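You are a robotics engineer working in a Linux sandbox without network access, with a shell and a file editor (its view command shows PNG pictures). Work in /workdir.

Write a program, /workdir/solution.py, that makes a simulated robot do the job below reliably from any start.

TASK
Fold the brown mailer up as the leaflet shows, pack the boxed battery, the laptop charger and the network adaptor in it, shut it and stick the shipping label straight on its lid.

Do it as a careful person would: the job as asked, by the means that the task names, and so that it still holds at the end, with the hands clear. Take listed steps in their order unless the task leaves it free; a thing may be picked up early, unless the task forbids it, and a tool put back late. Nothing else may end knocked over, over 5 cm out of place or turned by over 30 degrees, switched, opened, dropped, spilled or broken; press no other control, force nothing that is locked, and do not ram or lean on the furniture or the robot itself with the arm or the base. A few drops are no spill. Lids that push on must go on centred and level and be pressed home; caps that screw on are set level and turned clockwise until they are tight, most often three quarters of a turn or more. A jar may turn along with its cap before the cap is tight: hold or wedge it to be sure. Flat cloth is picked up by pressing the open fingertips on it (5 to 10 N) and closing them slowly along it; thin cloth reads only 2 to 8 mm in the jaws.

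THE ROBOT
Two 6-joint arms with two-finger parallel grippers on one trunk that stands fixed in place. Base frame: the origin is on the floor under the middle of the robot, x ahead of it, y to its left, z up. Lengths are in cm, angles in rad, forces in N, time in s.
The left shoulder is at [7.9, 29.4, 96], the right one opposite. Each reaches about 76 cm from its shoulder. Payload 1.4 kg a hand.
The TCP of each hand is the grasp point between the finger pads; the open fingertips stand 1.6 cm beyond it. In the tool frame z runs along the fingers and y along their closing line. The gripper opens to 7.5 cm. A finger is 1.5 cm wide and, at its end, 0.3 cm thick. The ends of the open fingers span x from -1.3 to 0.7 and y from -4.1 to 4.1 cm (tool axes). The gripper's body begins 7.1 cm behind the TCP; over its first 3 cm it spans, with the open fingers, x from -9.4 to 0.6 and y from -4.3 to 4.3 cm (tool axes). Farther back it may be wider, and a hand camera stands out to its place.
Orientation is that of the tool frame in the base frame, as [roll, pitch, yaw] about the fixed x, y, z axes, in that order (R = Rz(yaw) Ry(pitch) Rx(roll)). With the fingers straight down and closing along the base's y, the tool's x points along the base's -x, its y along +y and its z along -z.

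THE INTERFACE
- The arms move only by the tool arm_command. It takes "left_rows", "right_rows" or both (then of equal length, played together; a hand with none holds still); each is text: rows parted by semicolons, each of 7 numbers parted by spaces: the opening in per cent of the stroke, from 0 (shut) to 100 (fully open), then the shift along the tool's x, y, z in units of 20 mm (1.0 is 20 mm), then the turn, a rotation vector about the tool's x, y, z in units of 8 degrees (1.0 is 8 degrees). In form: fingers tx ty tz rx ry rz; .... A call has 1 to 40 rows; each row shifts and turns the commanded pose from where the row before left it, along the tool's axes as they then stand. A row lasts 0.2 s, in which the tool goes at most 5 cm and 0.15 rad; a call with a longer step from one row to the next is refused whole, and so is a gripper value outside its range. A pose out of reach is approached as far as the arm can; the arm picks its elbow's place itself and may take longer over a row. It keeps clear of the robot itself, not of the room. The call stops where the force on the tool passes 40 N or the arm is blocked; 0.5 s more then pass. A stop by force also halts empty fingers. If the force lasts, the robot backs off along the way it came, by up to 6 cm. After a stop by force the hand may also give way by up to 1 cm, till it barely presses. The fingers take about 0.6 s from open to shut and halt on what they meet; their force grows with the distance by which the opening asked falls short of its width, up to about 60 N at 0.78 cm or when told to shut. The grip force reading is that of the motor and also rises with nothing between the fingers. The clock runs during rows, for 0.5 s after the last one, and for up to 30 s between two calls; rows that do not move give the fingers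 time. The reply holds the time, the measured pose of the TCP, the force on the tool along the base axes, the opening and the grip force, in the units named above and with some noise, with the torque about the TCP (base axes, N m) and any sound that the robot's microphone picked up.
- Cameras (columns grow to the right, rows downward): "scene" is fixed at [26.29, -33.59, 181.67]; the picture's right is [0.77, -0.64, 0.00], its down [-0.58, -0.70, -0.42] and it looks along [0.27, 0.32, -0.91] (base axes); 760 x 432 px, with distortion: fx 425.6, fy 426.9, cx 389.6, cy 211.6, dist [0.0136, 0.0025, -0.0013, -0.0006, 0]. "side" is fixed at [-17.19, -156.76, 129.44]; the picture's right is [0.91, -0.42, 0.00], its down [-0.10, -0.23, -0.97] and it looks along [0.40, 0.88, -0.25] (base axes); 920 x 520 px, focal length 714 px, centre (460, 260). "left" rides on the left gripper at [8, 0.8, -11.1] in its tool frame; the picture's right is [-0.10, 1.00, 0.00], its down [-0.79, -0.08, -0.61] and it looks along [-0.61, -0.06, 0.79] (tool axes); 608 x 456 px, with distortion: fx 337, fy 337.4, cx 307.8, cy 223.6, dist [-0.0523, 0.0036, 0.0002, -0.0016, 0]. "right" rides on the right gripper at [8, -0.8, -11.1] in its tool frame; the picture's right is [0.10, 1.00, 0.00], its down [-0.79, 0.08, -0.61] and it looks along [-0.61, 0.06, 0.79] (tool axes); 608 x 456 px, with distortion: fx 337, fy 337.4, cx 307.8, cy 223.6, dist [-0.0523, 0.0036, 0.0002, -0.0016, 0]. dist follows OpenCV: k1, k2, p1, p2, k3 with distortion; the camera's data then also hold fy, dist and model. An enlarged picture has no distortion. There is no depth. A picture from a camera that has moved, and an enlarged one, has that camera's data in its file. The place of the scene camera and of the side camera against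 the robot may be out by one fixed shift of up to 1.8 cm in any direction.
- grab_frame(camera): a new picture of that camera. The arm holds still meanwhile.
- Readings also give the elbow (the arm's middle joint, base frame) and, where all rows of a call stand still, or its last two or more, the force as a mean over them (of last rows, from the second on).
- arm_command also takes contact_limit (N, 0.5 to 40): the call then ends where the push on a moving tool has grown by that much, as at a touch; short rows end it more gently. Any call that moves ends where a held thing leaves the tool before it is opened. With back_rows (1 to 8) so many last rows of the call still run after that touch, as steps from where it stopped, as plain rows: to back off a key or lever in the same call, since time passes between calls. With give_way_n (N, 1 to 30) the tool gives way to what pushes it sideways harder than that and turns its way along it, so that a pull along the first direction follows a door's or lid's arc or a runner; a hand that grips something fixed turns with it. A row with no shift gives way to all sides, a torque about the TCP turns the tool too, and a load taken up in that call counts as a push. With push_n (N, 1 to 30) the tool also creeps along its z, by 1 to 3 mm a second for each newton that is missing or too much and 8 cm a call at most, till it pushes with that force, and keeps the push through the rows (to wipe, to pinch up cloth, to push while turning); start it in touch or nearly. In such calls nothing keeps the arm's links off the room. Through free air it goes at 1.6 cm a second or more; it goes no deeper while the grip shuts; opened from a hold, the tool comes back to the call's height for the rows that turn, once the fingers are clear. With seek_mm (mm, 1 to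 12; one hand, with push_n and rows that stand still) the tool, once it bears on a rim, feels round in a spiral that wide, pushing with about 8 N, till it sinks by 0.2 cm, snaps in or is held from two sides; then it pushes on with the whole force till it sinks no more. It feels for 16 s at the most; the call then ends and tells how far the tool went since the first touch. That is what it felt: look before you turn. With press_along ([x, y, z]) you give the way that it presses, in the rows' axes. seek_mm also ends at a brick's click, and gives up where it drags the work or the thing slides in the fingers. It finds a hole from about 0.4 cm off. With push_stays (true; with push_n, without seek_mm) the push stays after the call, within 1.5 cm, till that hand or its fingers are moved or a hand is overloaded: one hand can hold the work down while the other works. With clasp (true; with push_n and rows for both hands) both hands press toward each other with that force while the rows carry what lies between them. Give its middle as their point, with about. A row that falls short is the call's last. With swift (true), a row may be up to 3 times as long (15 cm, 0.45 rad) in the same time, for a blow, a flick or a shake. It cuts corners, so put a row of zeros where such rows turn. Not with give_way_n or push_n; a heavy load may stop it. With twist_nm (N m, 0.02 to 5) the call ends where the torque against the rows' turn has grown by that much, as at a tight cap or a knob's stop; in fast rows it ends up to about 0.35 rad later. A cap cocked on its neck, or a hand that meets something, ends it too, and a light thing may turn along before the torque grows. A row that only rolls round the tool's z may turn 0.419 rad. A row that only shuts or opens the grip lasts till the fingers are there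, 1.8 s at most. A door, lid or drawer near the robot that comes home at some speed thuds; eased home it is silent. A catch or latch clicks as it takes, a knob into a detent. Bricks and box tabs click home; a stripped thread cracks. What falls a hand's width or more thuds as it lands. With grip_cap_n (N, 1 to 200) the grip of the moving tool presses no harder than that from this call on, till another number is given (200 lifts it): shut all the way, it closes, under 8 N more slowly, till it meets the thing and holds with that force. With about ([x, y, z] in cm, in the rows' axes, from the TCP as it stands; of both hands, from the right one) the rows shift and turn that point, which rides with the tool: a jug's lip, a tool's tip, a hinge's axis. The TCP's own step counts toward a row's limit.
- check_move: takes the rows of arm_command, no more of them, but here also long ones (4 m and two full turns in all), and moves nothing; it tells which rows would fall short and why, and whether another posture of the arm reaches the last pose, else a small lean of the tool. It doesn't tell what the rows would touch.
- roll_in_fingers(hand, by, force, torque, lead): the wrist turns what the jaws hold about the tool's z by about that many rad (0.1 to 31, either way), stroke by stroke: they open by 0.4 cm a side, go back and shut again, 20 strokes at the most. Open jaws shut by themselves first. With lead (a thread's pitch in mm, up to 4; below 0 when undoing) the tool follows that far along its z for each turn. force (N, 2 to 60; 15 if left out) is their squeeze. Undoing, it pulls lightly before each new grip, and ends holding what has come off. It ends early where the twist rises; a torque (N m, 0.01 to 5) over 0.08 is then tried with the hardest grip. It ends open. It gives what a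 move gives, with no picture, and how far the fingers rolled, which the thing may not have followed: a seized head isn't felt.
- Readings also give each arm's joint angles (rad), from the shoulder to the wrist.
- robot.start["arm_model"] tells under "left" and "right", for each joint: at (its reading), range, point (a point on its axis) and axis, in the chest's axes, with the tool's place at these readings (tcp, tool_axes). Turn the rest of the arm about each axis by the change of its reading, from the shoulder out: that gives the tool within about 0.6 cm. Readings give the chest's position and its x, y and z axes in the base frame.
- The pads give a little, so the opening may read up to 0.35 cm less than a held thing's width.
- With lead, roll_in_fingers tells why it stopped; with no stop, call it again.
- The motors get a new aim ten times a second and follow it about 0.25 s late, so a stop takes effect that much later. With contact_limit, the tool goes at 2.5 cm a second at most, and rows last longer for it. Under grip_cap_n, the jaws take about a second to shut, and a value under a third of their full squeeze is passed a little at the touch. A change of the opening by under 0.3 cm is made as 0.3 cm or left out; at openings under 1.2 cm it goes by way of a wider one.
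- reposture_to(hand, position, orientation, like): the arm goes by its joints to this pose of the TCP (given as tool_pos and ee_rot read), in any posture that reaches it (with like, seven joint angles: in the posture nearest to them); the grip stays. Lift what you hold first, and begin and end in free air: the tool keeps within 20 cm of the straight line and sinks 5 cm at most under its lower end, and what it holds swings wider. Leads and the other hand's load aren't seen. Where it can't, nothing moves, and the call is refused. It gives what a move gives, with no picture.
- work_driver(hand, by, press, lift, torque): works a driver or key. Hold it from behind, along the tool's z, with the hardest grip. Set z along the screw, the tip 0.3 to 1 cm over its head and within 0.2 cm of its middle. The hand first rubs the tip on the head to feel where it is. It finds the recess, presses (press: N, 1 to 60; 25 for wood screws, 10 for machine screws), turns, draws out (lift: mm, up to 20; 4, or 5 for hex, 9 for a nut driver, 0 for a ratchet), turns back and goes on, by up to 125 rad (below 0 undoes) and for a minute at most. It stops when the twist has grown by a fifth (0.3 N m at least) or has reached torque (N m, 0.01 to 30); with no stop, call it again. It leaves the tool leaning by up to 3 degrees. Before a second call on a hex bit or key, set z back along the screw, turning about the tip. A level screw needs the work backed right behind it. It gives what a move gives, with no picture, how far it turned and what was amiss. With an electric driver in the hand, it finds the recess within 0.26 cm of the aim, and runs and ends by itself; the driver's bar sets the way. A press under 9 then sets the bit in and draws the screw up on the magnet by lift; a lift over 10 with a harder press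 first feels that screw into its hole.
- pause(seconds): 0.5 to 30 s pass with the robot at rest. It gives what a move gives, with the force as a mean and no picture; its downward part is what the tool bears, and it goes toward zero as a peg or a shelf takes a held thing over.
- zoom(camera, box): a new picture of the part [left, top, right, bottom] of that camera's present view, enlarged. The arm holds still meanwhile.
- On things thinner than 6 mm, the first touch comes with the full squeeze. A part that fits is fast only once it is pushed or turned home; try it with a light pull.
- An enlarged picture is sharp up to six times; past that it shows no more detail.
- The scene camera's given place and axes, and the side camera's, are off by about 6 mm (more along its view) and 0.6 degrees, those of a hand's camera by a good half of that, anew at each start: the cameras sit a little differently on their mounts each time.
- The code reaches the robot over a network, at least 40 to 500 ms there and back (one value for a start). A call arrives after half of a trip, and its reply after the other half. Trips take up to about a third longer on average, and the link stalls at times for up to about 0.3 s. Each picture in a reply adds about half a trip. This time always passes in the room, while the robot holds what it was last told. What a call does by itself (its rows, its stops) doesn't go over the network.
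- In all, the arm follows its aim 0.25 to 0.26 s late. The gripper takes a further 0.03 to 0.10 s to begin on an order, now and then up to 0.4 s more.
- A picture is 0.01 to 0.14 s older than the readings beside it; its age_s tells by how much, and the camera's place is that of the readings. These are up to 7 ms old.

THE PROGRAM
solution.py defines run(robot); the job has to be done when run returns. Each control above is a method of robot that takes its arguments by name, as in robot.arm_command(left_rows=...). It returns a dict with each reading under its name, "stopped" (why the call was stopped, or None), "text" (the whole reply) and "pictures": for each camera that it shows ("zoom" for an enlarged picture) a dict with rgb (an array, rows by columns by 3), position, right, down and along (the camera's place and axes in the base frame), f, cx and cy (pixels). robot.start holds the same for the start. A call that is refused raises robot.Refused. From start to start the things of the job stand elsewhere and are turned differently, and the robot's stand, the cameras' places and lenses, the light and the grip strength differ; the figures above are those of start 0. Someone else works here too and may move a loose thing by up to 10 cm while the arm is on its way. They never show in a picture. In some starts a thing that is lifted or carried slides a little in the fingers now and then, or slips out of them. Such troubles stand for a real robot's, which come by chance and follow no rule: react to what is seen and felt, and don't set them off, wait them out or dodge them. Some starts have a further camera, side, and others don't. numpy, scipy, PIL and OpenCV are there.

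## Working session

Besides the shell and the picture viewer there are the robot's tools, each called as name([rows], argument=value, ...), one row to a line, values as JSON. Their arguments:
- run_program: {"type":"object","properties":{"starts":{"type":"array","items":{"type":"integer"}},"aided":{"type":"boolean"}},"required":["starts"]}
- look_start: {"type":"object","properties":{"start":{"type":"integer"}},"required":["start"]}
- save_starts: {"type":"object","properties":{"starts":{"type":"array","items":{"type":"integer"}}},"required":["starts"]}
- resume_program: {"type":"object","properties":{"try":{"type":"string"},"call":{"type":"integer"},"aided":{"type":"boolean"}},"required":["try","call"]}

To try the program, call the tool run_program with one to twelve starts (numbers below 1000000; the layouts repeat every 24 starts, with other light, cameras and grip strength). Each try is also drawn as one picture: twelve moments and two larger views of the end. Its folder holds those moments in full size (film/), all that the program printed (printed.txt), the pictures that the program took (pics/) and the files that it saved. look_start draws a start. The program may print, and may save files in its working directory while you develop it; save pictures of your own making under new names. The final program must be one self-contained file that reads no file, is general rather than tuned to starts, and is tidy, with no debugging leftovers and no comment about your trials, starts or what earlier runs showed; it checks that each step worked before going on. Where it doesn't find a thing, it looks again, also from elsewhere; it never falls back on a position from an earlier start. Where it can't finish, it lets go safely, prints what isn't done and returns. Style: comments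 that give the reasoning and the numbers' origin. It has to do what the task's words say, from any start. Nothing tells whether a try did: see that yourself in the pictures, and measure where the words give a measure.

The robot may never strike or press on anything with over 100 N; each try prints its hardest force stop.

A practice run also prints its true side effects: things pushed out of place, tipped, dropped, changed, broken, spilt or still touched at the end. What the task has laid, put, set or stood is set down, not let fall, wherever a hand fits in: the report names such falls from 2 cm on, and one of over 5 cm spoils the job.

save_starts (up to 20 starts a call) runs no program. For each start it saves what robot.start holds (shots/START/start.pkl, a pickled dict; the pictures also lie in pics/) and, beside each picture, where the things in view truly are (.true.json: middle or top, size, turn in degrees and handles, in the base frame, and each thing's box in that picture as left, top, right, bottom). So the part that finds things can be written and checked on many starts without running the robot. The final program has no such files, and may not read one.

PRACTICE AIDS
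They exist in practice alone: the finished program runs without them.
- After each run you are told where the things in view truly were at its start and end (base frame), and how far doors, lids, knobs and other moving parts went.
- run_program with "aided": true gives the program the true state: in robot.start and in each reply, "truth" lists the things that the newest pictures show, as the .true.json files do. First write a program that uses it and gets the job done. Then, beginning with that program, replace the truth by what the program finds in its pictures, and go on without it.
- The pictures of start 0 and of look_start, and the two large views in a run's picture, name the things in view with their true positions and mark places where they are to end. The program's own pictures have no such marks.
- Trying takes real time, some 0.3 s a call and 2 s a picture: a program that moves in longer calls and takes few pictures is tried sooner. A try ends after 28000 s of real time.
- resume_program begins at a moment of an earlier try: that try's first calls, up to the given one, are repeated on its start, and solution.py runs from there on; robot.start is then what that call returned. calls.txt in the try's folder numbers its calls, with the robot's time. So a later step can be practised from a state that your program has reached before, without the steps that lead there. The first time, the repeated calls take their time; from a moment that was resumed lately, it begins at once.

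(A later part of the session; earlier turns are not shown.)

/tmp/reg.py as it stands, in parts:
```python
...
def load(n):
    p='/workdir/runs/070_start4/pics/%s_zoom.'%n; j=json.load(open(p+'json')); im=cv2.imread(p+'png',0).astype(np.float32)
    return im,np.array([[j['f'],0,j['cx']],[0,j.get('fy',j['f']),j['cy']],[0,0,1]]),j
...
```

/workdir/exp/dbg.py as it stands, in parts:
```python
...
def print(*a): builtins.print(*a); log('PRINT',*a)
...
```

```bash
cd /workdir; cat src/70_close.py; ls runs | tail -20; cat dev/log; cat build.py
```

```text
# ---------------------------------------------------------------------------
# Leaflet steps 6 to 9: tuck flap and wings are bent, and the lid is shut with
# the wings inside the end walls and the flap inside the front wall
# ---------------------------------------------------------------------------
LID_LEAN = (-63, -1, -90)
FLAP_OVER = Fold("flap", "flap", (4, 27.2, -0.6), {0: (0, 36, -12), 90: (8, 46, -15)}, 22, {**UPRIGHT, "lid": 20})


def on_lid(angle, offset=(0, 0, 0)):
    """Pinching the lid's edge, between its hinge and the wing."""
    return about(np.array([0, 5.03, 7.45]), X * rad(angle)) @ tool(np.add((7.8, 5.05, 12), offset), LID_LEAN)


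def lean_lid(hand, angle):
    hand.move([(on_lid(a), -8 * UP) for a in np.linspace(hand.cell.angles["lid"], angle, 5)[1:]], 6)
    hand.cell.angles["lid"] = angle


def hold_lid(hand):
    unpinch(hand.cell)
    angle = hand.cell.angles["lid"]
    hand.go(on_lid(angle, (9, 0, 1)), 55)
    hand.move([on_lid(angle)], 10)
    hand.set_opening(0, 4, grip_cap_n=200)
    say(hand, "lid")
    if not 0.1 < hand.arms.width(hand.side) < 0.5:
        raise Trouble("the lid is not between the fingers")
    # Bent forward, it will stand about upright by itself.
    lean_lid(hand, 30)


def release_lid(hand):
    hand.move([hand.aim])
    hand.set_opening(45)
    hand.leave((9.5, -0.5, 2))


def fold_flap(cell, hand):
    lean_lid(hand.other, 20)
    first = cell.angles["flap"] - 15
    hand.go(shifted(FLAP_OVER.pose(first), UP * 4), 0, margin=1.5)
    hand.move([FLAP_OVER.pose(first)], 10)
    FLAP_OVER.lead(hand, first, 135, ((0, 45, 90, 140), (0.2, 0.75, 1, 1.3)))
    cell.arms.wait(3)
    say(hand, "apex")
    hand.move(FLAP_OVER.sweep((135, 1), (60, 0)), 10)
    cell.angles["flap"] = 77
    hand.draw_off((3, -3, 2))


def wing_fold(lid):
    return Fold("right wing", "right wing", (14.2, 16.6, -0.6), {0: (-68, 35, -30)}, 11, {**UPRIGHT, "lid": lid})


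def fold_wing(cell, hand):
    fold, first = wing_fold(cell.angles["lid"]), min(cell.angles[hand.own("wing")] - 20, 40)
    hand.go(shifted(fold.pose(first), X * 4), 0, margin=1.5)
    hand.move([fold.pose(first)], 10)
    hand.move(fold.sweep((first, 0), (first + 40, 0.5), (90, 1), (125, 1.5)), 7)
    cell.arms.wait(2)
    say(hand, "apex")
    hand.move(fold.sweep((125, 1), (55, 0)), 10)
    cell.angles[hand.own("wing")] = 70
    hand.leave(X * 5)


def bend_flap_and_wing(cell, hand, count):
    hold_lid(hand.other)
    if cell.angles["flap"] < 60:
        fold_flap(cell, hand)
    lean_lid(hand.other, 0)
    if cell.angles[hand.own("wing")] < 55:
        fold_wing(cell, hand)
    cell.go_home(hand.side)
    release_lid(hand.other)


def bend_second_wing(cell, hand, count):
    pinch(hand.other)
    fold_wing(cell, hand)


def astride_wing(lid, wing, effort=0.0, gap=0.0):
    """One finger on the outside of the wing and one on the back of the lid."""
    frames = panel_frames({**UPRIGHT, "lid": lid, "right wing": wing})
    p, q = apply(frames["right wing"], (13.82, 17.9, -0.2)), apply(frames["lid"], (6.8, 20, -0.3 - gap))
    across, along = unit(q - p), axes(-60, 20, 0)[:, 2]
    along = unit(along - across * (along @ across))
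    x = np.cross(across, along)
    push = frames["right wing"][:3, 2] * 2.3 * effort + frames["lid"][:3, 2] * np.interp(lid, (0, 30), (0, 1))
    return tool((p + q) / 2, frame(along, x * np.sign(x[2]))), push, min(100, np.linalg.norm(q - p) / STROKE)


def astride_flap(lid, front, behind, push):
    """One finger at a point in front of the flap's crease, the other on the lid, some way behind that crease."""
    back = on_panel("lid", (0, 21.68 - behind, -0.2), {**UPRIGHT, "lid": lid})
    d = back - front
    return (tool((front + back) / 2, rot(X * math.atan2(d[2], d[1])) @ axes(-45, 0, 90)), push,
            min(100, np.linalg.norm(d) / STROKE))


def on_flap(lid, flap, beyond):
    return on_panel("flap", (0, 21.68 + beyond, -0.2), {**UPRIGHT, "lid": lid, "flap": flap})


def lid_push(lid, force):
    return panel_frames({**UPRIGHT, "lid": lid})["lid"][:3, 2] * force


# The fingers squeeze the flap in far enough to pass the front wall, then the front one slides off it.
TUCK_START = [astride_flap(lid, on_flap(lid, flap, beyond), behind, (0, -1, -1.5))
              for lid, flap, beyond, behind in ((36, 90, 4.9, 3.6), (36, 105, 4.9, 4), (38, 118, 4.8, 4.2))]
TUCK_HOME = [astride_flap(lid, np.array(front), 4.2, lid_push(lid, force)) for lid, front, force in (
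    (48, on_flap(48, 118, 4.6), 3), (58, on_flap(58, 116, 3.8), 4), (66, on_flap(66, 111, 3), 5),
    (76, (0, -5.1, 8.6), 6), (84, (0, -5.4, 8.8), 7), (90, (0, -5.5, 9), 9))]
OVER_FLAP = one_finger(on_panel("lid", (0, 18.48, -0.2), {**UPRIGHT, "lid": 30}),
                       rot(X * rad(-15)) @ axes(-45, 0, 90), 100, Y)


def shut_lid(cell, hand, count):
    """Both hands guide the wings in; then one holds them so while the other takes the flap."""
    hands, lid = {s: Hand(cell, s) for s in SIDES}, cell.angles["lid"]

    def both(waypoints, speed):
        cell.arms.move_both(lambda s: [hands[s].placed(w) for w in waypoints], speed)

    near, _, opening = astride_wing(lid, 80, 0, 0.8)
    for each in hands.values():
        each.go(shifted(near, (8, 0, 2.4)), opening)
    both([shifted(near, (1.5, 0, 0.45))], 10)
    both([astride_wing(lid, 82, 0.5, 0.6), astride_wing(lid, 98, 1, 0.3)], 4)
    say(hand, "wings")
    both([astride_wing(a, 98, 1) for a in np.linspace(lid, 36, 4)[1:]], 4)
    say(hand, "36")
    hand.move([hand.aim], opening=100)
    hand.move([hand.aim @ pose(p=-UP * 7), shifted(OVER_FLAP, (9, 0, 6)), shifted(OVER_FLAP, (3, 0, 4)), OVER_FLAP])
    hand.move(TUCK_START, 4)
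    say(hand, "flap")
    hand.other.move([hand.other.aim], opening=100)
    hand.other.draw_off(hand.other.aim[:3, 2] * -9)
    hand.move(TUCK_HOME, 4)
    cell.arms.wait(3)
    say(hand, "home")
    cell.angles.update({"lid": 91, "flap": 90, "left wing": 90, "right wing": 90})
    hand.leave(UP * 8)
    cell.go_home(hand.other.side)


def close_up(cell):
    hand = Hand(cell, "right")
    make_room(cell, [("left", on_lid(0, (9, 0, 1))), ("right", FLAP_OVER.pose(0)), ("right", FLAP_OVER.pose(135)),
                     ("right", TUCK_HOME[-1][0]), ("right", on_front_wall(88))]
              + [(side, T) for side in SIDES for T in (shifted(wing_fold(0).pose(-20), X * 4),
                                                       shifted(astride_wing(36, 98)[0], X * 6))], "left")
    fold_until(cell, "bend the tuck flap", {"flap": 60, "right wing": 55}, ["lid"], lambda n: bend_flap_and_wing(cell, hand, n))
    fold_until(cell, "bend the left wing", {"left wing": 55}, ["lid"], lambda n: bend_second_wing(cell, hand.other, n))
    unpinch(cell)
    fold_until(cell, "shut the lid", {"lid": 86}, ["flap", "left wing", "right wing"], lambda n: shut_lid(cell, hand, n))
084_start6
084_start9
085_start4
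086_start4
087_start4
088_start4
089_start4
090_start4
091_start4
092_start4
093_start0
093_start12
093_start2
093_start9
094_start0
094_start12
094_start18
094_start21
094_start3
094_start5
#!/bin/bash
# log [width] [grep pattern] [run]
cd /workdir; r=${3:-$(ls runs | sort | tail -1 | cut -d_ -f1)}
for d in $(ls -d runs/${r}_* | sort -t t -k3 -n); do echo "## $(basename $d)"; cat $d/log.txt | grep -E -e "${2:-.}" | sed 's/  */ /g; s/\[ /[/g; s/ \]/]/g; s/\. / /g; s/\.\]/]/g' | cut -c1-${1:-200}; done
import sys,glob,base64,pickle,zlib
txt=''.join(open(p).read() for p in sorted(glob.glob('/workdir/src/*.py')))
open('/workdir/dev/lib.py','w').write(txt)
for e in sys.argv[1:]:
    if ':' in e:
        r,s=e.split(':'); r,*k=r.split('.'); d=glob.glob('/workdir/runs/%03d_start%s'%(int(r),k[0] if k else '*'))[0]; b=open(f'{d}/state_{s}.pkl','rb').read()
        txt+='\nRESUME[%r]=%r\n'%(e,base64.b64encode(zlib.compress(b))); print('resume',d.split('/')[-1],'call',pickle.loads(b)['n'])
    else: txt+='\n\n'+open(e).read()
open('/workdir/solution.py','w').write(txt); compile(txt,'s','exec')
```

```bash
cd /workdir; for r in 083 084 085 086 087 088 089 090 091 092; do for d in runs/${r}_*; do echo "## $d $(wc -l < $d/calls.txt) $(ls $d | tr '\n' ' ' | cut -c1-80)"; done; done; cat old/exp/l.py | head -70
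```

```text
## runs/083_start4 16 calls.txt film film.png log.txt pics printed.txt solution.py 
## runs/084_start2 11 calls.txt film film.png log.txt pics printed.txt solution.py 
## runs/084_start5 11 calls.txt film film.png log.txt pics printed.txt solution.py 
## runs/084_start6 11 calls.txt film film.png log.txt pics printed.txt solution.py 
## runs/084_start9 11 calls.txt film film.png log.txt pics printed.txt solution.py 
## runs/085_start4 24 calls.txt film film.png log.txt pics printed.txt solution.py 
## runs/086_start4 24 calls.txt film film.png log.txt pics printed.txt solution.py 
## runs/087_start4 30 calls.txt film film.png log.txt pics printed.txt solution.py 
## runs/088_start4 13 calls.txt film film.png log.txt pics printed.txt solution.py 
## runs/089_start4 51 calls.txt film film.png log.txt pics printed.txt solution.py 
## runs/090_start4 20 calls.txt film film.png log.txt pics printed.txt solution.py 
## runs/091_start4 320 calls.txt film film.png log.txt pics printed.txt solution.py state_letgo.pkl sta
## runs/092_start4 316 calls.txt film film.png log.txt pics printed.txt solution.py state_letgo.pkl sta
def strip(L,a,r=1.0,x=0): return H(L,(x,-1.27-r*np.cos(rad(a)),r*np.sin(rad(a))),ori(0,90-a,90))
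def labpose(R):
    t=thing(R,'shipping label'); return pose(rot(UP*rad(t['yaw'])),[*t['centre'][:2],81.5])
def take(R):
    B,V=box(R); L=R.mem['L']=labpose(R); T=strip(L,30,.8); A=shifted(T,T[:3,2]*-5)
    R.move('right',joints('right',R.aim('right'),shifted(A,UP*6))+[A],grip=36)
    for x in (.7,.4,.1,-.2,-.5,-.8):
        T=strip(L,30,.8,x); C=T@pose(p=(0,0,.9)); tw=lambda a: C@pose(rot([0,rad(a)*np.sign(T[2,1]),0]))@inv(C)@T
        R.move('right',[shifted(tw(-10),T[:3,2]*-1.5),tw(-10)],speed=4); R.move('right',[tw(-10)]*5,grip=0,grip_cap_n=200); say(R,L,'right','%.1f '%x+wg(R,'right'))
        for a in (0,10,20):
            R.move('right',[(tw(a),UP*3)]*2,speed=5); z=apply(inv(L)@R.at('right'),TIP)[2]
            if z>2: print('  free at',x,a,z); break
        else:
            R.move('right',[T]*3,grip=36); continue
        break
    R.move('right',[shifted(T,L[:3,:3]@(0,-2,7))],speed=6); t=thing(R,'shipping label'); print(t); Hd=R.at('right')
    R.mem['dyaw']=t['yaw']-np.degrees(np.arctan2(*Hd[1::-1,2]))+90; print('dyaw',R.mem['dyaw'],apply(inv(Hd),t['centre']))
def view(R,tag):
    B,V=box(R); shot(R,B,'side',(1,0,8),11); t=truth(R.last).get('shipping label')
    if t: print('  ',tag,apply(inv(B),t['centre']).round(1),t['yaw'],t['tilt'],(np.array(t['foot_top_z'])-74).round(1))
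def stick(R):
    B,V=box(R); G=R.mem['G']=B@pose(rot(UP*rad(-R.mem['dyaw'])),(1.5,0,7.45)); T=strip(G,30,.8,.2)
    R.move('right',joints('right',R.aim('right'),shifted(T,UP*7)),speed=10)
    R.move('right',[shifted(T,UP*.5)]+[shifted(strip(G,a,.8,.2),UP*.3) for a in (40,50,58)],speed=4); say(R,B,'right'); view(R,58)
    T=R.mem['T']=strip(G,58,.8,.2); R.move('right',[T,(T,UP*-7)],speed=3); wait(R,2); say(R,B,'right'); view(R,'pressed')
def letgo(R):
    B,V=box(R); T=shifted(R.mem['T'],T_up(R.mem['T'])*.4)
    R.move('right',[R.mem['T']]+[T]*3,grip=14); say(R,B,'right','open'); view(R,'open')
    for d in (1,2.5,5): R.move('right',[shifted(T,T[:3,2]*-d)],speed=3); say(R,B,'right',d); view(R,d)
def T_up(T): return T[:3,1]*np.sign(T[2,1])
def run(robot): SHOW[:]=['xx']; steps_run(robot,[tuck1,take,stick,letgo])
```

```bash
cd /workdir; python3 - <<'E'
import json,glob
f=sorted(glob.glob('shots/0/pics/*scene*.true.json'))[0]
d=json.load(open(f))
for t in (d if isinstance(d,list) else d.get('things',d)):
    if 'label' in t['name'] or 'feeder' in t['name']: print(t)
E
dev/log 150 "twist|label|held" 094 | head -70
```

```text
{'name': 'shipping label', 'centre': [69.7, -26.9, 81.5], 'size': [7.6, 7.6, 0.0], 'yaw': -128.0, 'tilt': 0, 'foot_top_z': [81.5, 81.6], 'box': [483, 243, 519, 274]}
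## 094_start0
 label 10 0.5 -0.0 -0.4 -0.8 -0.0 0.1 0.6
 twist 0.7 0 [1.4 -1.8 0.2] 0.0
 twist 0.7 10 [1.4 -1.6 0.3] 0.0
 twist 0.7 20 [1.2 -1.4 0.4] 0.0
 twist 0.4 0 [0.9 -1.7 0.2] 0.0
 twist 0.4 10 [0.9 -1.5 0.3] 0.0
 twist 0.4 20 [0.8 -1.4 0.4] 0.0
 twist 0.1 0 [0.5 -1.8 0.1] 0.0
 twist 0.1 10 [0.4 -1.7 0.3] 0.0
 twist 0.1 20 [0.3 -1.7 0.3] 0.0
 twist -0.2 0 [0.1 -2.1 0] 0.0
 twist -0.2 10 [0.1 -1.9 0.1] 0.0
 twist -0.2 20 [-0.1 -1.9 0.2] 0.0
 twist -0.5 0 [-0.5 -2 0.1] 0.0
 twist -0.5 10 [-0.3 -2.3 0.3] 0.0
 twist -0.5 20 [-0.5 -2.5 0.3] 0.0
 twist -0.8 0 [-1.4 -1.4 2.3] 0.0
 held (-0.8, 10) [-0.4 13.6 7.3] 180 dyaw -4.3
## 094_start3
 label -20 0.7 -0.4 -0.3 -0.0 -0.1 -0.2 -1.2
 twist 0.7 0 [1.2 -2.8 1.2] 0.0
 twist 0.7 10 [1.2 -2.7 1.2] 0.0
 twist 0.7 20 [1.2 -2.8 1.2] 0.0
 twist 0.4 0 [0.9 -2.5 -0.1] 0.0
 twist 0.4 10 [0.8 -2.4 -0.1] 0.0
 twist 0.4 20 [0.7 -2.5 -0.2] 0.0
 twist 0.1 0 [0.6 -2.9 -0.2] 0.0
 twist 0.1 10 [0.6 -2.7 -0.3] 0.0
 twist 0.1 20 [0.5 -2.7 -0.3] 0.0
 twist -0.2 0 [0.4 -2.7 -0.1] 0.0
 twist -0.2 10 [0.3 -2.5 -0.2] 0.0
 twist -0.2 20 [0.2 -2.5 -0.2] 0.0
 twist -0.5 0 [0.1 -3 -0.3] 0.0
 twist -0.5 10 [-0 -2.8 -0.3] 0.0
 twist -0.5 20 [-0 -2.7 -0.4] 0.0
 twist -0.8 0 [-0.4 -2.5 -0] 0.0
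 twist -0.8 10 [-0.5 -2.4 -0.1] 0.0
 twist -0.8 20 [-0.7 -2.3 -0.1] 0.0
FAIL take Trouble('the label does not come off')
## 094_start5
 label 0 2.0 -0.4 -0.3 -0.7 -0.5 0.4 -0.3
 twist 0.7 0 [0.8 -0.6 2.8] 0.0
 held (0.7, 0) [0.7 4.3 8.9] 0 dyaw -15.6
## 094_start12
 label 0 2.0 -0.1 -0.6 -0.4 -0.1 -0.2 -0.3
 twist 0.7 0 [0.9 -2.3 -0.1] 0.0
 twist 0.7 10 [0.9 -2.3 -0] 0.0
 twist 0.7 20 [0.9 -2.3 -0] 0.0
 twist 0.4 0 [0.6 -2.3 -0.1] 0.0
 twist 0.4 10 [0.6 -2.4 -0.1] 0.0
 twist 0.4 20 [0.6 -2.4 0] 0.0
 twist 0.1 0 [0.3 -2.3 -0.1] 0.0
 twist 0.1 10 [0.3 -2.4 -0.1] 0.0
 twist 0.1 20 [0.4 -2.3 0] 0.0
 twist -0.2 0 [0.1 -2.2 -0] 0.0
 twist -0.2 10 [0.1 -2.2 -0.1] 0.0
 twist -0.2 20 [0.1 -2.2 0] 0.0
 twist -0.5 0 [-0.2 -2.4 -0] 0.0
 twist -0.5 10 [-0.1 -2.1 0] 0.0
 twist -0.5 20 [-0.2 -2.1 0.1] 0.0
 twist -0.8 0 [-0.5 -2.4 -0.1] 0.0
 twist -0.8 10 [-0.4 -2.1 0] 0.0
 twist -0.8 20 [-0.4 -1.8 0.2] 0.0
FAIL take Trouble('the label does not come off')
## 094_start18
## 094_start21
 label 0 2.0 -0.4 -0.1 0.5 -0.5 0.4 0.4
 twist 0.7 0 [0.9 -2.1 0.2] 0.0
 twist 0.7 10 [0.9 -2.2 0.1] 0.0
```

```bash
cd /workdir; for r in 083 085 086 087 088 089 090; do for d in runs/${r}_*; do echo "## $d"; grep -v '^$' $d/log.txt | cut -c1-170 | head -16; tail -n 12 $d/solution.py | cut -c1-260 | grep -v RESUME | tail -7; done; done | head -150
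```

```text
## runs/083_start4
6 [-0.11 -2.37  1.12] F [2.6 7.3 2.1] M [-61.   2.  74.] w0.03 g49 [58.4, -30.1, 82.2] -102.0 0 [81.5, 82.8]
7 [-0.12 -2.36  1.12] F [3.1 7.  2.1] M [-54.   4.  92.] w0.03 g48 [58.4, -30.1, 82.2] -102.0 0 [81.5, 82.8]
8 [-0.13 -2.35  1.1 ] F [2.2 7.7 2. ] M [-64. -14.  73.] w0.03 g49 [58.4, -30.1, 82.2] -102.0 0 [81.5, 82.9]
9 [-0.38 -0.86  3.34] F [0.6 1.7 2.1] M [-56.  -4.  20.] w0.03 g48 [60.0, -30.1, 84.0] -99.0 12 [82.8, 85.1]
    def free(tag):
        W=moment(R,'right'); T1=inv(L)@R.at('right'); t=truth(R.robot.zoom(camera='side',box=[490,410,570,455]))['shipping label']
        print(tag,apply(T1,TIP).round(2),'F',(W[:3]@L[:3,:3]).round(1),'M',(W[3:]@L[:3,:3]).round(0),wg(R,'right'),t['centre'],t['yaw'],t['tilt'],t['foot_top_z']); return t['tilt']>4
    for a in (6,7,8,9,10,11,12,14,16,18,20):
        R.move('right',[tw(a)]*4,speed=4)
        if free(a): break
    R.robot.grab_frame(camera='right')
## runs/085_start4
[58.4, -30.0, 81.5] -102.0
!! tight right -0.08 [-0.46  0.13  1.38  1.62  0.06 -0.44]
at t8 [-0.  -2.4  0.5] F [-1.  4. -1.] M [-13. -13. -22.] w3.00 g0 (array([0., 0., 0.]), -102.0, 0) (-102.0, 0)
narrow t9 [-0.  -2.5  0.3] F [-0.  2.  2.] M [-79.   5. -10.] w0.63 g0 (array([0. , 0. , 0.1]), -102.0, 0) (-102.0, 0)
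in t11 [-0.1 -1.3  0.9] F [-0.  8. -2.] M [-17.  -9. -19.] w0.66 g1 (array([0.1, 0.1, 0.8]), -102.0, 0) (-102.0, 0)
shut t17 [-0.1 -1.4  0.5] F [ 0.  6. -3.] M [50. -7.  2.] w0.03 g16 (array([0.1, 0.1, 0.5]), -102.0, 0) (-102.0, 0)
(2, 6) t19 [-0.2 -1.3  0.6] F [2. 5. 4.] M [-39.  -5.  51.] w0.06 g16 (array([0.1, 0.1, 0.5]), -102.0, 0) (-102.0, 0)
(2, 12) t20 [-0.3 -1.3  0.6] F [4. 4. 5.] M [-80.  -8.  95.] w0.09 g18 (array([0.1, 0.1, 0.5]), -102.0, 0) (-102.0, 0)
(2, 18) t21 [-0.5 -1.3  0.6] F [3. 5. 4.] M [-63. -30.  78.] w0.12 g21 (array([0.1, 0.1, 0.5]), -102.0, 0) (-102.0, 0)
(2, 0) t23 [-0.2 -1.3  0.6] F [-4.  8.  1.] M [ -30.  -31. -106.] w0.03 g17 (array([0.1, 0.1, 0.5]), -102.0, 0) (-102.0, 0)
(2, -6) t24 [-0.1 -1.4  0.6] F [-3.  9. -1.] M [  26.  -20. -101.] w0.06 g17 (array([0.1, 0.1, 0.5]), -102.0, 0) (-102.0, 0)
(2, -12) t25 [ 0.  -1.5  0.6] F [-4. 10.  0.] M [ -40.  -10. -146.] w0.06 g18 (array([0.1, 0.1, 0.5]), -102.0, 0) (-102.0, 0)
(2, -18) t26 [ 0.1 -1.5  0.6] F [-3.  8. -1.] M [ 26. -12. -97.] w0.12 g20 (array([0.1, 0.1, 0.6]), -102.0, 0) (-102.0, 0)
(2, 0) t28 [-0.1 -1.2  0.5] F [2. 3. 5.] M [-67.  27.  49.] w0.03 g16 (array([0.1, 0.1, 0.5]), -102.0, 0) (-102.0, 0)
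(1, 8) t29 [-0.2 -1.2  0.5] F [3. 1. 4.] M [-19.  63.  46.] w0.15 g22 (array([0.1, 0.1, 0.5]), -102.0, 0) (-102.0, 0)
(1, 16) t31 [-0.2 -1.2  0.6] F [2. 2. 4.] M [-27.  88.  25.] w0.27 g52 (array([0.1, 0.1, 0.6]), -102.0, 0) (-102.0, 0)
    R.move('right',[(T,V(0,4,0))]*5,grip=0,grip_cap_n=200)
    if free('shut'): return
    C=L@pose(p=(0,-1.27,0))
    for ax,angles in ((2,(6,12,18,0,-6,-12,-18,0)),(1,(8,16,0,-8,-16,0)),(0,(-15,-30,0))):
        for a in angles:
            R.move('right',[(C@pose(rot(np.eye(3)[ax]*rad(a)))@inv(C)@T,V(0,3,3))]*2,speed=5)
            if free((ax,a)): return
## runs/086_start4
zooms t15 [-0.12 -2.38  1.13] F [2.1 7.4 1. ] M [-35.  -1.  59.] w0.03 g48 [58.4, -30.1, 82.2] -102.0 0 [81.5, 82.9]
30s t46 [-0.17 -2.38  1.15] F [0.9 8.1 0.3] M [-27. -16.  30.] w0.03 g48 [58.4, -30.1, 82.2] -102.0 0 [81.5, 82.9]
6 t47 [-0.18 -2.35  1.13] F [1.5 7.4 0.6] M [-22. -13.  48.] w0.03 g48 [58.4, -30.1, 82.2] -102.0 0 [81.5, 82.9]
7 t49 [-0.19 -2.34  1.11] F [3.9 5.7 1. ] M [ -2.  11. 109.] w0.03 g48 [58.4, -30.1, 82.2] -102.0 0 [81.5, 82.9]
8 t50 [-0.21 -2.35  1.11] F [3.8 6.3 1.4] M [-21.   7. 110.] w0.03 g49 [58.4, -30.1, 82.2] -102.0 0 [81.5, 82.9]
8.5 t52 [-0.22 -2.32  1.1 ] F [2.4 7.2 2. ] M [-55. -14.  78.] w0.03 g48 [58.4, -30.1, 82.2] -102.0 0 [81.5, 82.8]
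9 t53 [-0.21 -2.33  1.1 ] F [3.2 6.9 2. ] M [-50.  -5.  97.] w0.03 g49 [58.4, -30.1, 82.2] -102.0 0 [81.5, 82.8]
9.5 t54 [-0.22 -2.33  1.11] F [1.2 8.3 1.6] M [-61. -34.  52.] w0.03 g49 [58.4, -30.1, 82.2] -102.0 0 [81.5, 82.8]
10 t56 [-0.12 -1.51  2.32] F [0.7 4.9 3.1] M [-102.    4.   30.] w0.03 g49 [59.3, -30.3, 82.9] -100.0 12 [81.7, 84.1]
    wait(R,1)
    if free('zooms'): return
    wait(R,30)
    if free('30s'): return
    for a in (6,7,8,8.5,9,9.5,10,11,12,14,16,18,20):
        R.move('right',[tw(a)]*4,speed=4)
        if free(a): break
## runs/087_start4
[58.4, -30.0, 81.5] -102.0
!! tight right -0.08 [-0.46  0.13  1.38  1.62  0.06 -0.44]
first t9 [-2.4 -2.8 -0.3] F [-1.  2. -1.] M [-51. -26.  -3.] w0.00 g35 (array([ 0.1,  0. , -0.3]), -102.0, 0) (-102.0, 0)
('press', 20) t13 [ 0.2 -0.3  0. ] F [ -1.   3. -20.] M [-85.  -9.   3.] w0.00 g36 (array([0., 0., 0.]), -102.0, 0) (-102.0, 0)
20 t18 [-2.4 -3.  -0.3] F [-2.  7. -0.] M [-181.  -60.   -3.] w0.00 g36 (array([ 0.1,  0. , -0.3]), -102.0, 0) (-102.0, 0)
('press', 34) t23 [ 0.2 -0.8 -1. ] F [  2.  -7. -33.] M [152.  46.   6.] w0.00 g35 (array([0., 0., 0.]), -102.0, 0) (-102.0, 0)
34 t29 [-2.4 -3.  -0.3] F [-2.  4. -1.] M [-102.  -36.   -6.] w0.00 g35 (array([ 0.1,  0. , -0.3]), -102.0, 0) (-102.0, 0)
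('tap', 8) t33 [ 0.  -0.1  0.3] F [  0.   0. -12.] M [119.  40.   7.] w0.00 g35 (array([0., 0., 0.]), -102.0, 0) (-102.0, 0)
8 t36 [-2.4 -2.9 -0.3] F [-2.  6. -1.] M [-142.  -51.   -6.] w0.00 g35 (array([ 0.1,  0. , -0.3]), -102.0, 0) (-102.0, 0)
('tap', 16) t40 [0.1 0.1 0.3] F [ -1.   6. -10.] M [-43.   2.   7.] w0.00 g35 (array([0., 0., 0.]), -102.0, 0) (-102.0, 0)
16 t44 [-2.4 -2.9 -0.3] F [-2.  7. -1.] M [-185.  -60.   -5.] w0.00 g35 (array([ 0.1,  0. , -0.3]), -102.0, 0) (-102.0, 0)
('tap', 24) t47 [-0.1  0.2  0.7] F [0. 0. 0.] M [0. 0. 0.] w0.00 g0 (array([0., 0., 0.]), -102.0, 0) (-102.0, 0)
stopped in row 2 (right hand): the force on the tool passed its limit at 40 N (the readings are from
24 t51 [-2.4 -2.8 -0.2] F [-2.  5. -1.] M [-121.  -48.   -5.] w0.00 g0 (array([ 0.1,  0. , -0.3]), -102.0, 0) (-102.0, 0)
    if test('first'): return
    for f in (20,34):
        R.move('right',[P(0,0,0),(P(0,0,0),V(0,0,-f))],speed=4); free(('press',f))
        if test(f): return
    for v in (8,16,24):
        R.move('right',[P(0,0,5)]); R.move('right',[P(0,0,-3)],speed=v); free(('tap',v))
        if test(v): return
## runs/088_start4
[58.4, -30.0, 81.5] -102.0
!! tight right -0.08 [-0.46  0.13  1.38  1.62  0.06 -0.44]
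3 t7 [-0.  -3.8  1.2] F [ 0.  2. -1.] M [-4. -7.  6.] w2.22 g0 (array([0., 0., 0.]), -102.0, 0) [81.5, 81.6] (-102.0, 0)
2.5 t8 [ 0.  -3.3  1.1] F [-0.  2. -1.] M [  7. -14.  -8.] w2.22 g0 (array([0., 0., 0.]), -102.0, 0) [81.5, 81.6] (-102.0, 0)
2 t9 [-0.  -2.8  0.9] F [-0.  2. -2.] M [ 23. -12.   1.] w2.22 g0 (array([0., 0., 0.]), -102.0, 0) [81.5, 81.6] (-102.0, 0)
1.6 t10 [ 0.1 -2.5  0.7] F [-1.  3. -1.] M [  0. -17. -17.] w2.22 g0 (array([0., 0., 0.]), -102.0, 0) [81.5, 81.6] (-102.0, 0)
1.2 t10 [ 0.1 -2.1  0.7] F [-1.  2. -3.] M [ 46. -21. -13.] w2.22 g0 (array([0., 0., 0.]), -102.0, 0) [81.5, 81.6] (-102.0, 0)
0.8 t11 [ 0.  -1.9  0.5] F [-1.  4. -3.] M [ 30. -23. -18.] w2.22 g0 (array([0., 0., 0.]), -102.0, 0) [81.5, 81.6] (-102.0, 0)
0.4 t12 [ 0.  -1.5  0.2] F [-1.  4. -2.] M [  5. -21. -21.] w2.22 g0 (array([0., 0., 0.]), -102.0, 0) [81.5, 81.6] (-102.0, 0)
0 t13 [ 0.  -1.1  0.1] F [-1.  4. -2.] M [  8. -22. -22.] w2.22 g0 (array([0., 0., 0.]), -102.0, 0) [81.5, 81.6] (-102.0, 0)
-0.4 t14 [ 0.1 -0.7 -0.1] F [-1.  3. -3.] M [ 29. -22. -14.] w2.22 g0 (array([0., 0., 0.]), -102.0, 0) [81.5, 81.6] (-102.0, 0)
        return t and f and abs(t['tilt']-f['tilt'])>4
    V=lambda *f: L[:3,:3]@np.array(f,float); T=strip(L,25,-.3); A=shifted(T,T[:3,2]*-5)
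    R.move('right',[shifted(R.aim('right'),UP*5)]+joints('right',shifted(R.aim('right'),UP*5),shifted(A,UP*6))+[A],grip=30)
    for d in (3,2.5,2,1.6,1.2,.8,.4,0,-.4):
        R.move('right',[shifted(T,T[:3,2]*-d)],speed=4)
        if free(d): break
    L2=L.copy(); R.views={c:View(robot.start['pictures'][c]) for c in ('scene','side')}; shot(R,L,'side',(0,-1,0),8)
## runs/089_start4
[58.4, -30.0, 81.5] -102.0
!! tight right -0.08 [-0.46  0.13  1.38  1.62  0.06 -0.44]
('side', 2) t11 [ 3.9 -2.9 -0.7] F [-2.  3.  0.] M [-73. -24.  -8.] w0.00 g35 (array([0., 0., 0.]), -102.0, 0) [81.4, 81.6] (array([ 0.1,  4.5, -3.8]), -102.0)
2 t16 [-2.2 -2.9 -0.3] F [-3.  6. -1.] M [-161.  -77.  -12.] w0.00 g35 (array([ 0.1,  0. , -0.3]), -102.0, 0) [80.8, 81.6] (array([ 0.1,  4.5, -3.8]), -102.0)
('side', 2) t23 [ 3.7 -2.9 -0.6] F [-5.  2. -1.] M [-44. -32. -15.] w0.00 g35 (array([0., 0., 0.]), -102.0, 0) [81.4, 81.6] (array([-0. ,  4.5, -3.8]), -102.0)
2 t27 [-2.7 -2.7 -0.3] F [ 0.  1. -1.] M [-21.  -3.  -2.] w0.00 g35 (array([ 0.1,  0. , -0.3]), -102.0, 0) [80.7, 81.6] (array([-0. ,  4.5, -3.8]), -102.0)
('side', 8) t32 [ 3.9 -2.9 -0.8] F [-2.  6.  1.] M [-169.  -31.   -4.] w0.00 g36 (array([0., 0., 0.]), -102.0, 0) [81.4, 81.6] (array([-0. ,  4.5, -3.8]), -102.0)
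8 t36 [-2.5 -2.8 -0.3] F [ 0. -1. -2.] M [46.  9. -7.] w0.00 g35 (array([ 0.1,  0. , -0.3]), -102.0, 0) [80.8, 81.6] (array([-0. ,  4.5, -3.8]), -102.0)
('side', 16) t40 [ 3.9 -3.  -0.8] F [-3.  5.  0.] M [-131.  -46.  -15.] w0.00 g36 (array([0., 0., 0.]), -102.0, 0) [81.4, 81.6] (array([-0. ,  4.5, -3.8]), -102.0)
16 t44 [-2.4 -2.8 -0.3] F [ 0. -2. -2.] M [74.  8. -9.] w0.00 g36 (array([ 0.1,  0. , -0.3]), -102.0, 0) [80.8, 81.6] (array([-0. ,  4.5, -3.8]), -102.0)
('side', 24) t48 [ 3.9 -2.9 -0.9] F [ -1. -10.  -1.] M [277.  15.  -9.] w0.00 g35 (array([0., 0., 0.]), -102.0, 0) [81.4, 81.6] (array([-0. ,  4.5, -3.8]), -102.0)
24 t52 [-2.4 -2.8 -0.3] F [-2.  3. -1.] M [-75. -37. -11.] w0.00 g35 (array([ 0. ,  0. , -0.3]), -102.0, 0) [80.8, 81.6] (array([-0. ,  4.5, -3.8]), -102.0)
('front', 2) t58 [-0.1 -4.2 -1.2] F [1. 3. 1.] M [-48.  14.   6.] w0.00 g35 (array([ 0. ,  0. , -0.2]), -102.0, 0) [81.0, 81.6] (array([-0. ,  4.5, -3.8]), -102.0)
2 t62 [-2.5 -2.8 -0.4] F [ 0. -2. -2.] M [68. 10. -8.] w0.00 g35 (array([ 0. ,  0. , -0.3]), -102.0, 0) [80.7, 81.6] (array([-0. ,  4.5, -3.8]), -102.0)
('front', 8) t66 [-0.1 -4.2 -1.2] F [0. 4. 1.] M [-88.   1.   4.] w0.00 g35 (array([ 0. ,  0. , -0.2]), -102.0, 0) [81.0, 81.6] (array([-0. ,  4.5, -3.8]), -102.0)
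8 t70 [-2.5 -2.6 -0.4] F [ 0. -3. -1.] M [ 78.   7. -10.] w0.00 g36 (array([ 0.1,  0. , -0.4]), -102.0, 0) [80.7, 81.6] (array([-0. ,  4.5, -3.8]), -102.0)
        R.move('right',[P(6,-3,-.8)])
        if test(v): return
    for v,o in ((2,1),(8,1),(16,1)):
        R.move('right',[P(0,-9,2),P(0,-9,-.8)]); R.move('right',[P(0,-4.4+o,-.8)],speed=v)
        if free(('front',v)): return
        R.move('right',[P(0,-7,-.8)])
        if test(v): return
## runs/090_start4
[58.4, -30.0, 81.5] -102.0
!! tight right -0.08 [-0.46  0.13  1.38  1.62  0.06 -0.44]
0.6 t10 [ 0.5 -2.3  0.9] F [ 1.  2. -1.] M [-21.  14.  17.] w0.00 g52 (array([0. , 0. , 0.7]), -102.0, 0) 82.8 -102.0
('  ', 12) t11 [ 0.3 -2.3  1.1] F [4. 3. 6.] M [-104.   45.   99.] w0.00 g52 (array([0. , 0. , 0.7]), -102.0, 0) 82.8 -102.0
('  ', 24) t12 [ 0.1 -2.3  1.1] F [3. 2. 1.] M [27. 54. 80.] w0.00 g52 (array([0. , 0. , 0.7]), -102.0, 0) 82.9 -102.0
('  ', -12) t15 [ 0.6 -2.4  1.2] F [-4.  8. -2.] M [  14.  -74. -121.] w0.00 g52 (array([0. , 0. , 0.7]), -102.0, 0) 82.9 -102.0
('  ', 0) t16 [ 0.5 -2.3  1.1] F [4. 1. 4.] M [-4. 52. 93.] w0.00 g52 (array([0. , 0. , 0.7]), -102.0, 0) 82.8 -102.0
0.3 t21 [ 0.3 -2.3  0.9] F [-0.  2. -1.] M [-22.  -1. -12.] w0.00 g51 (array([0. , 0. , 0.7]), -102.0, 0) 82.8 -102.0
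('  ', 12) t22 [ 0.2 -2.2  1. ] F [2. 1. 5.] M [-54.  28.  55.] w0.00 g51 (array([0. , 0. , 0.7]), -102.0, 0) 82.8 -102.0
('  ', 24) t24 [ 0.  -2.2  1. ] F [4. 1. 4.] M [-13.  52.  92.] w0.03 g52 (array([0.1, 0. , 0.7]), -101.0, 0) 82.8 -101.0
('  ', -12) t26 [ 0.4 -2.4  1.1] F [-5.  8. -1.] M [ -25.  -72. -150.] w0.03 g52 (array([0.1, 0. , 0.7]), -101.0, 0) 82.9 -101.0
('  ', 0) t28 [ 0.4 -2.3  1.1] F [2. 1. 5.] M [-56.  42.  56.] w0.00 g52 (array([0.1, 0. , 0.7]), -101.0, 0) 82.8 -101.0
0 t33 [-0.1 -2.3  0.9] F [-0.  3. -0.] M [-44.   2. -15.] w0.03 g52 (array([0.1, 0. , 0.7]), -101.0, 0) 82.8 -101.0
('  ', 12) t34 [-0.4 -0.7  4. ] F [0. 0. 1.] M [-28.  -2.   8.] w0.03 g52 (array([-0.2,  1.7,  3.7]), -97.0, 6) 86.1 -101.0
    for x in (.6,.3,0,-.3,-.6):
        T=strip(L,30,1.2,x); C=T@pose(p=(0,0,1.1))
        R.move('right',[shifted(T,T[:3,2]*-1.5),T],speed=4); R.move('right',[T]*5,grip=0,grip_cap_n=200); free(x)
        for a in (12,24,-12,0):
            R.move('right',[(C@pose(rot([0,rad(a)*np.sign(T[2,1]),0]))@inv(C)@T,V(0,0,4))]*2,speed=5)
            if free(('  ',a)): return
        R.move('right',[T]*3,grip=36)
```

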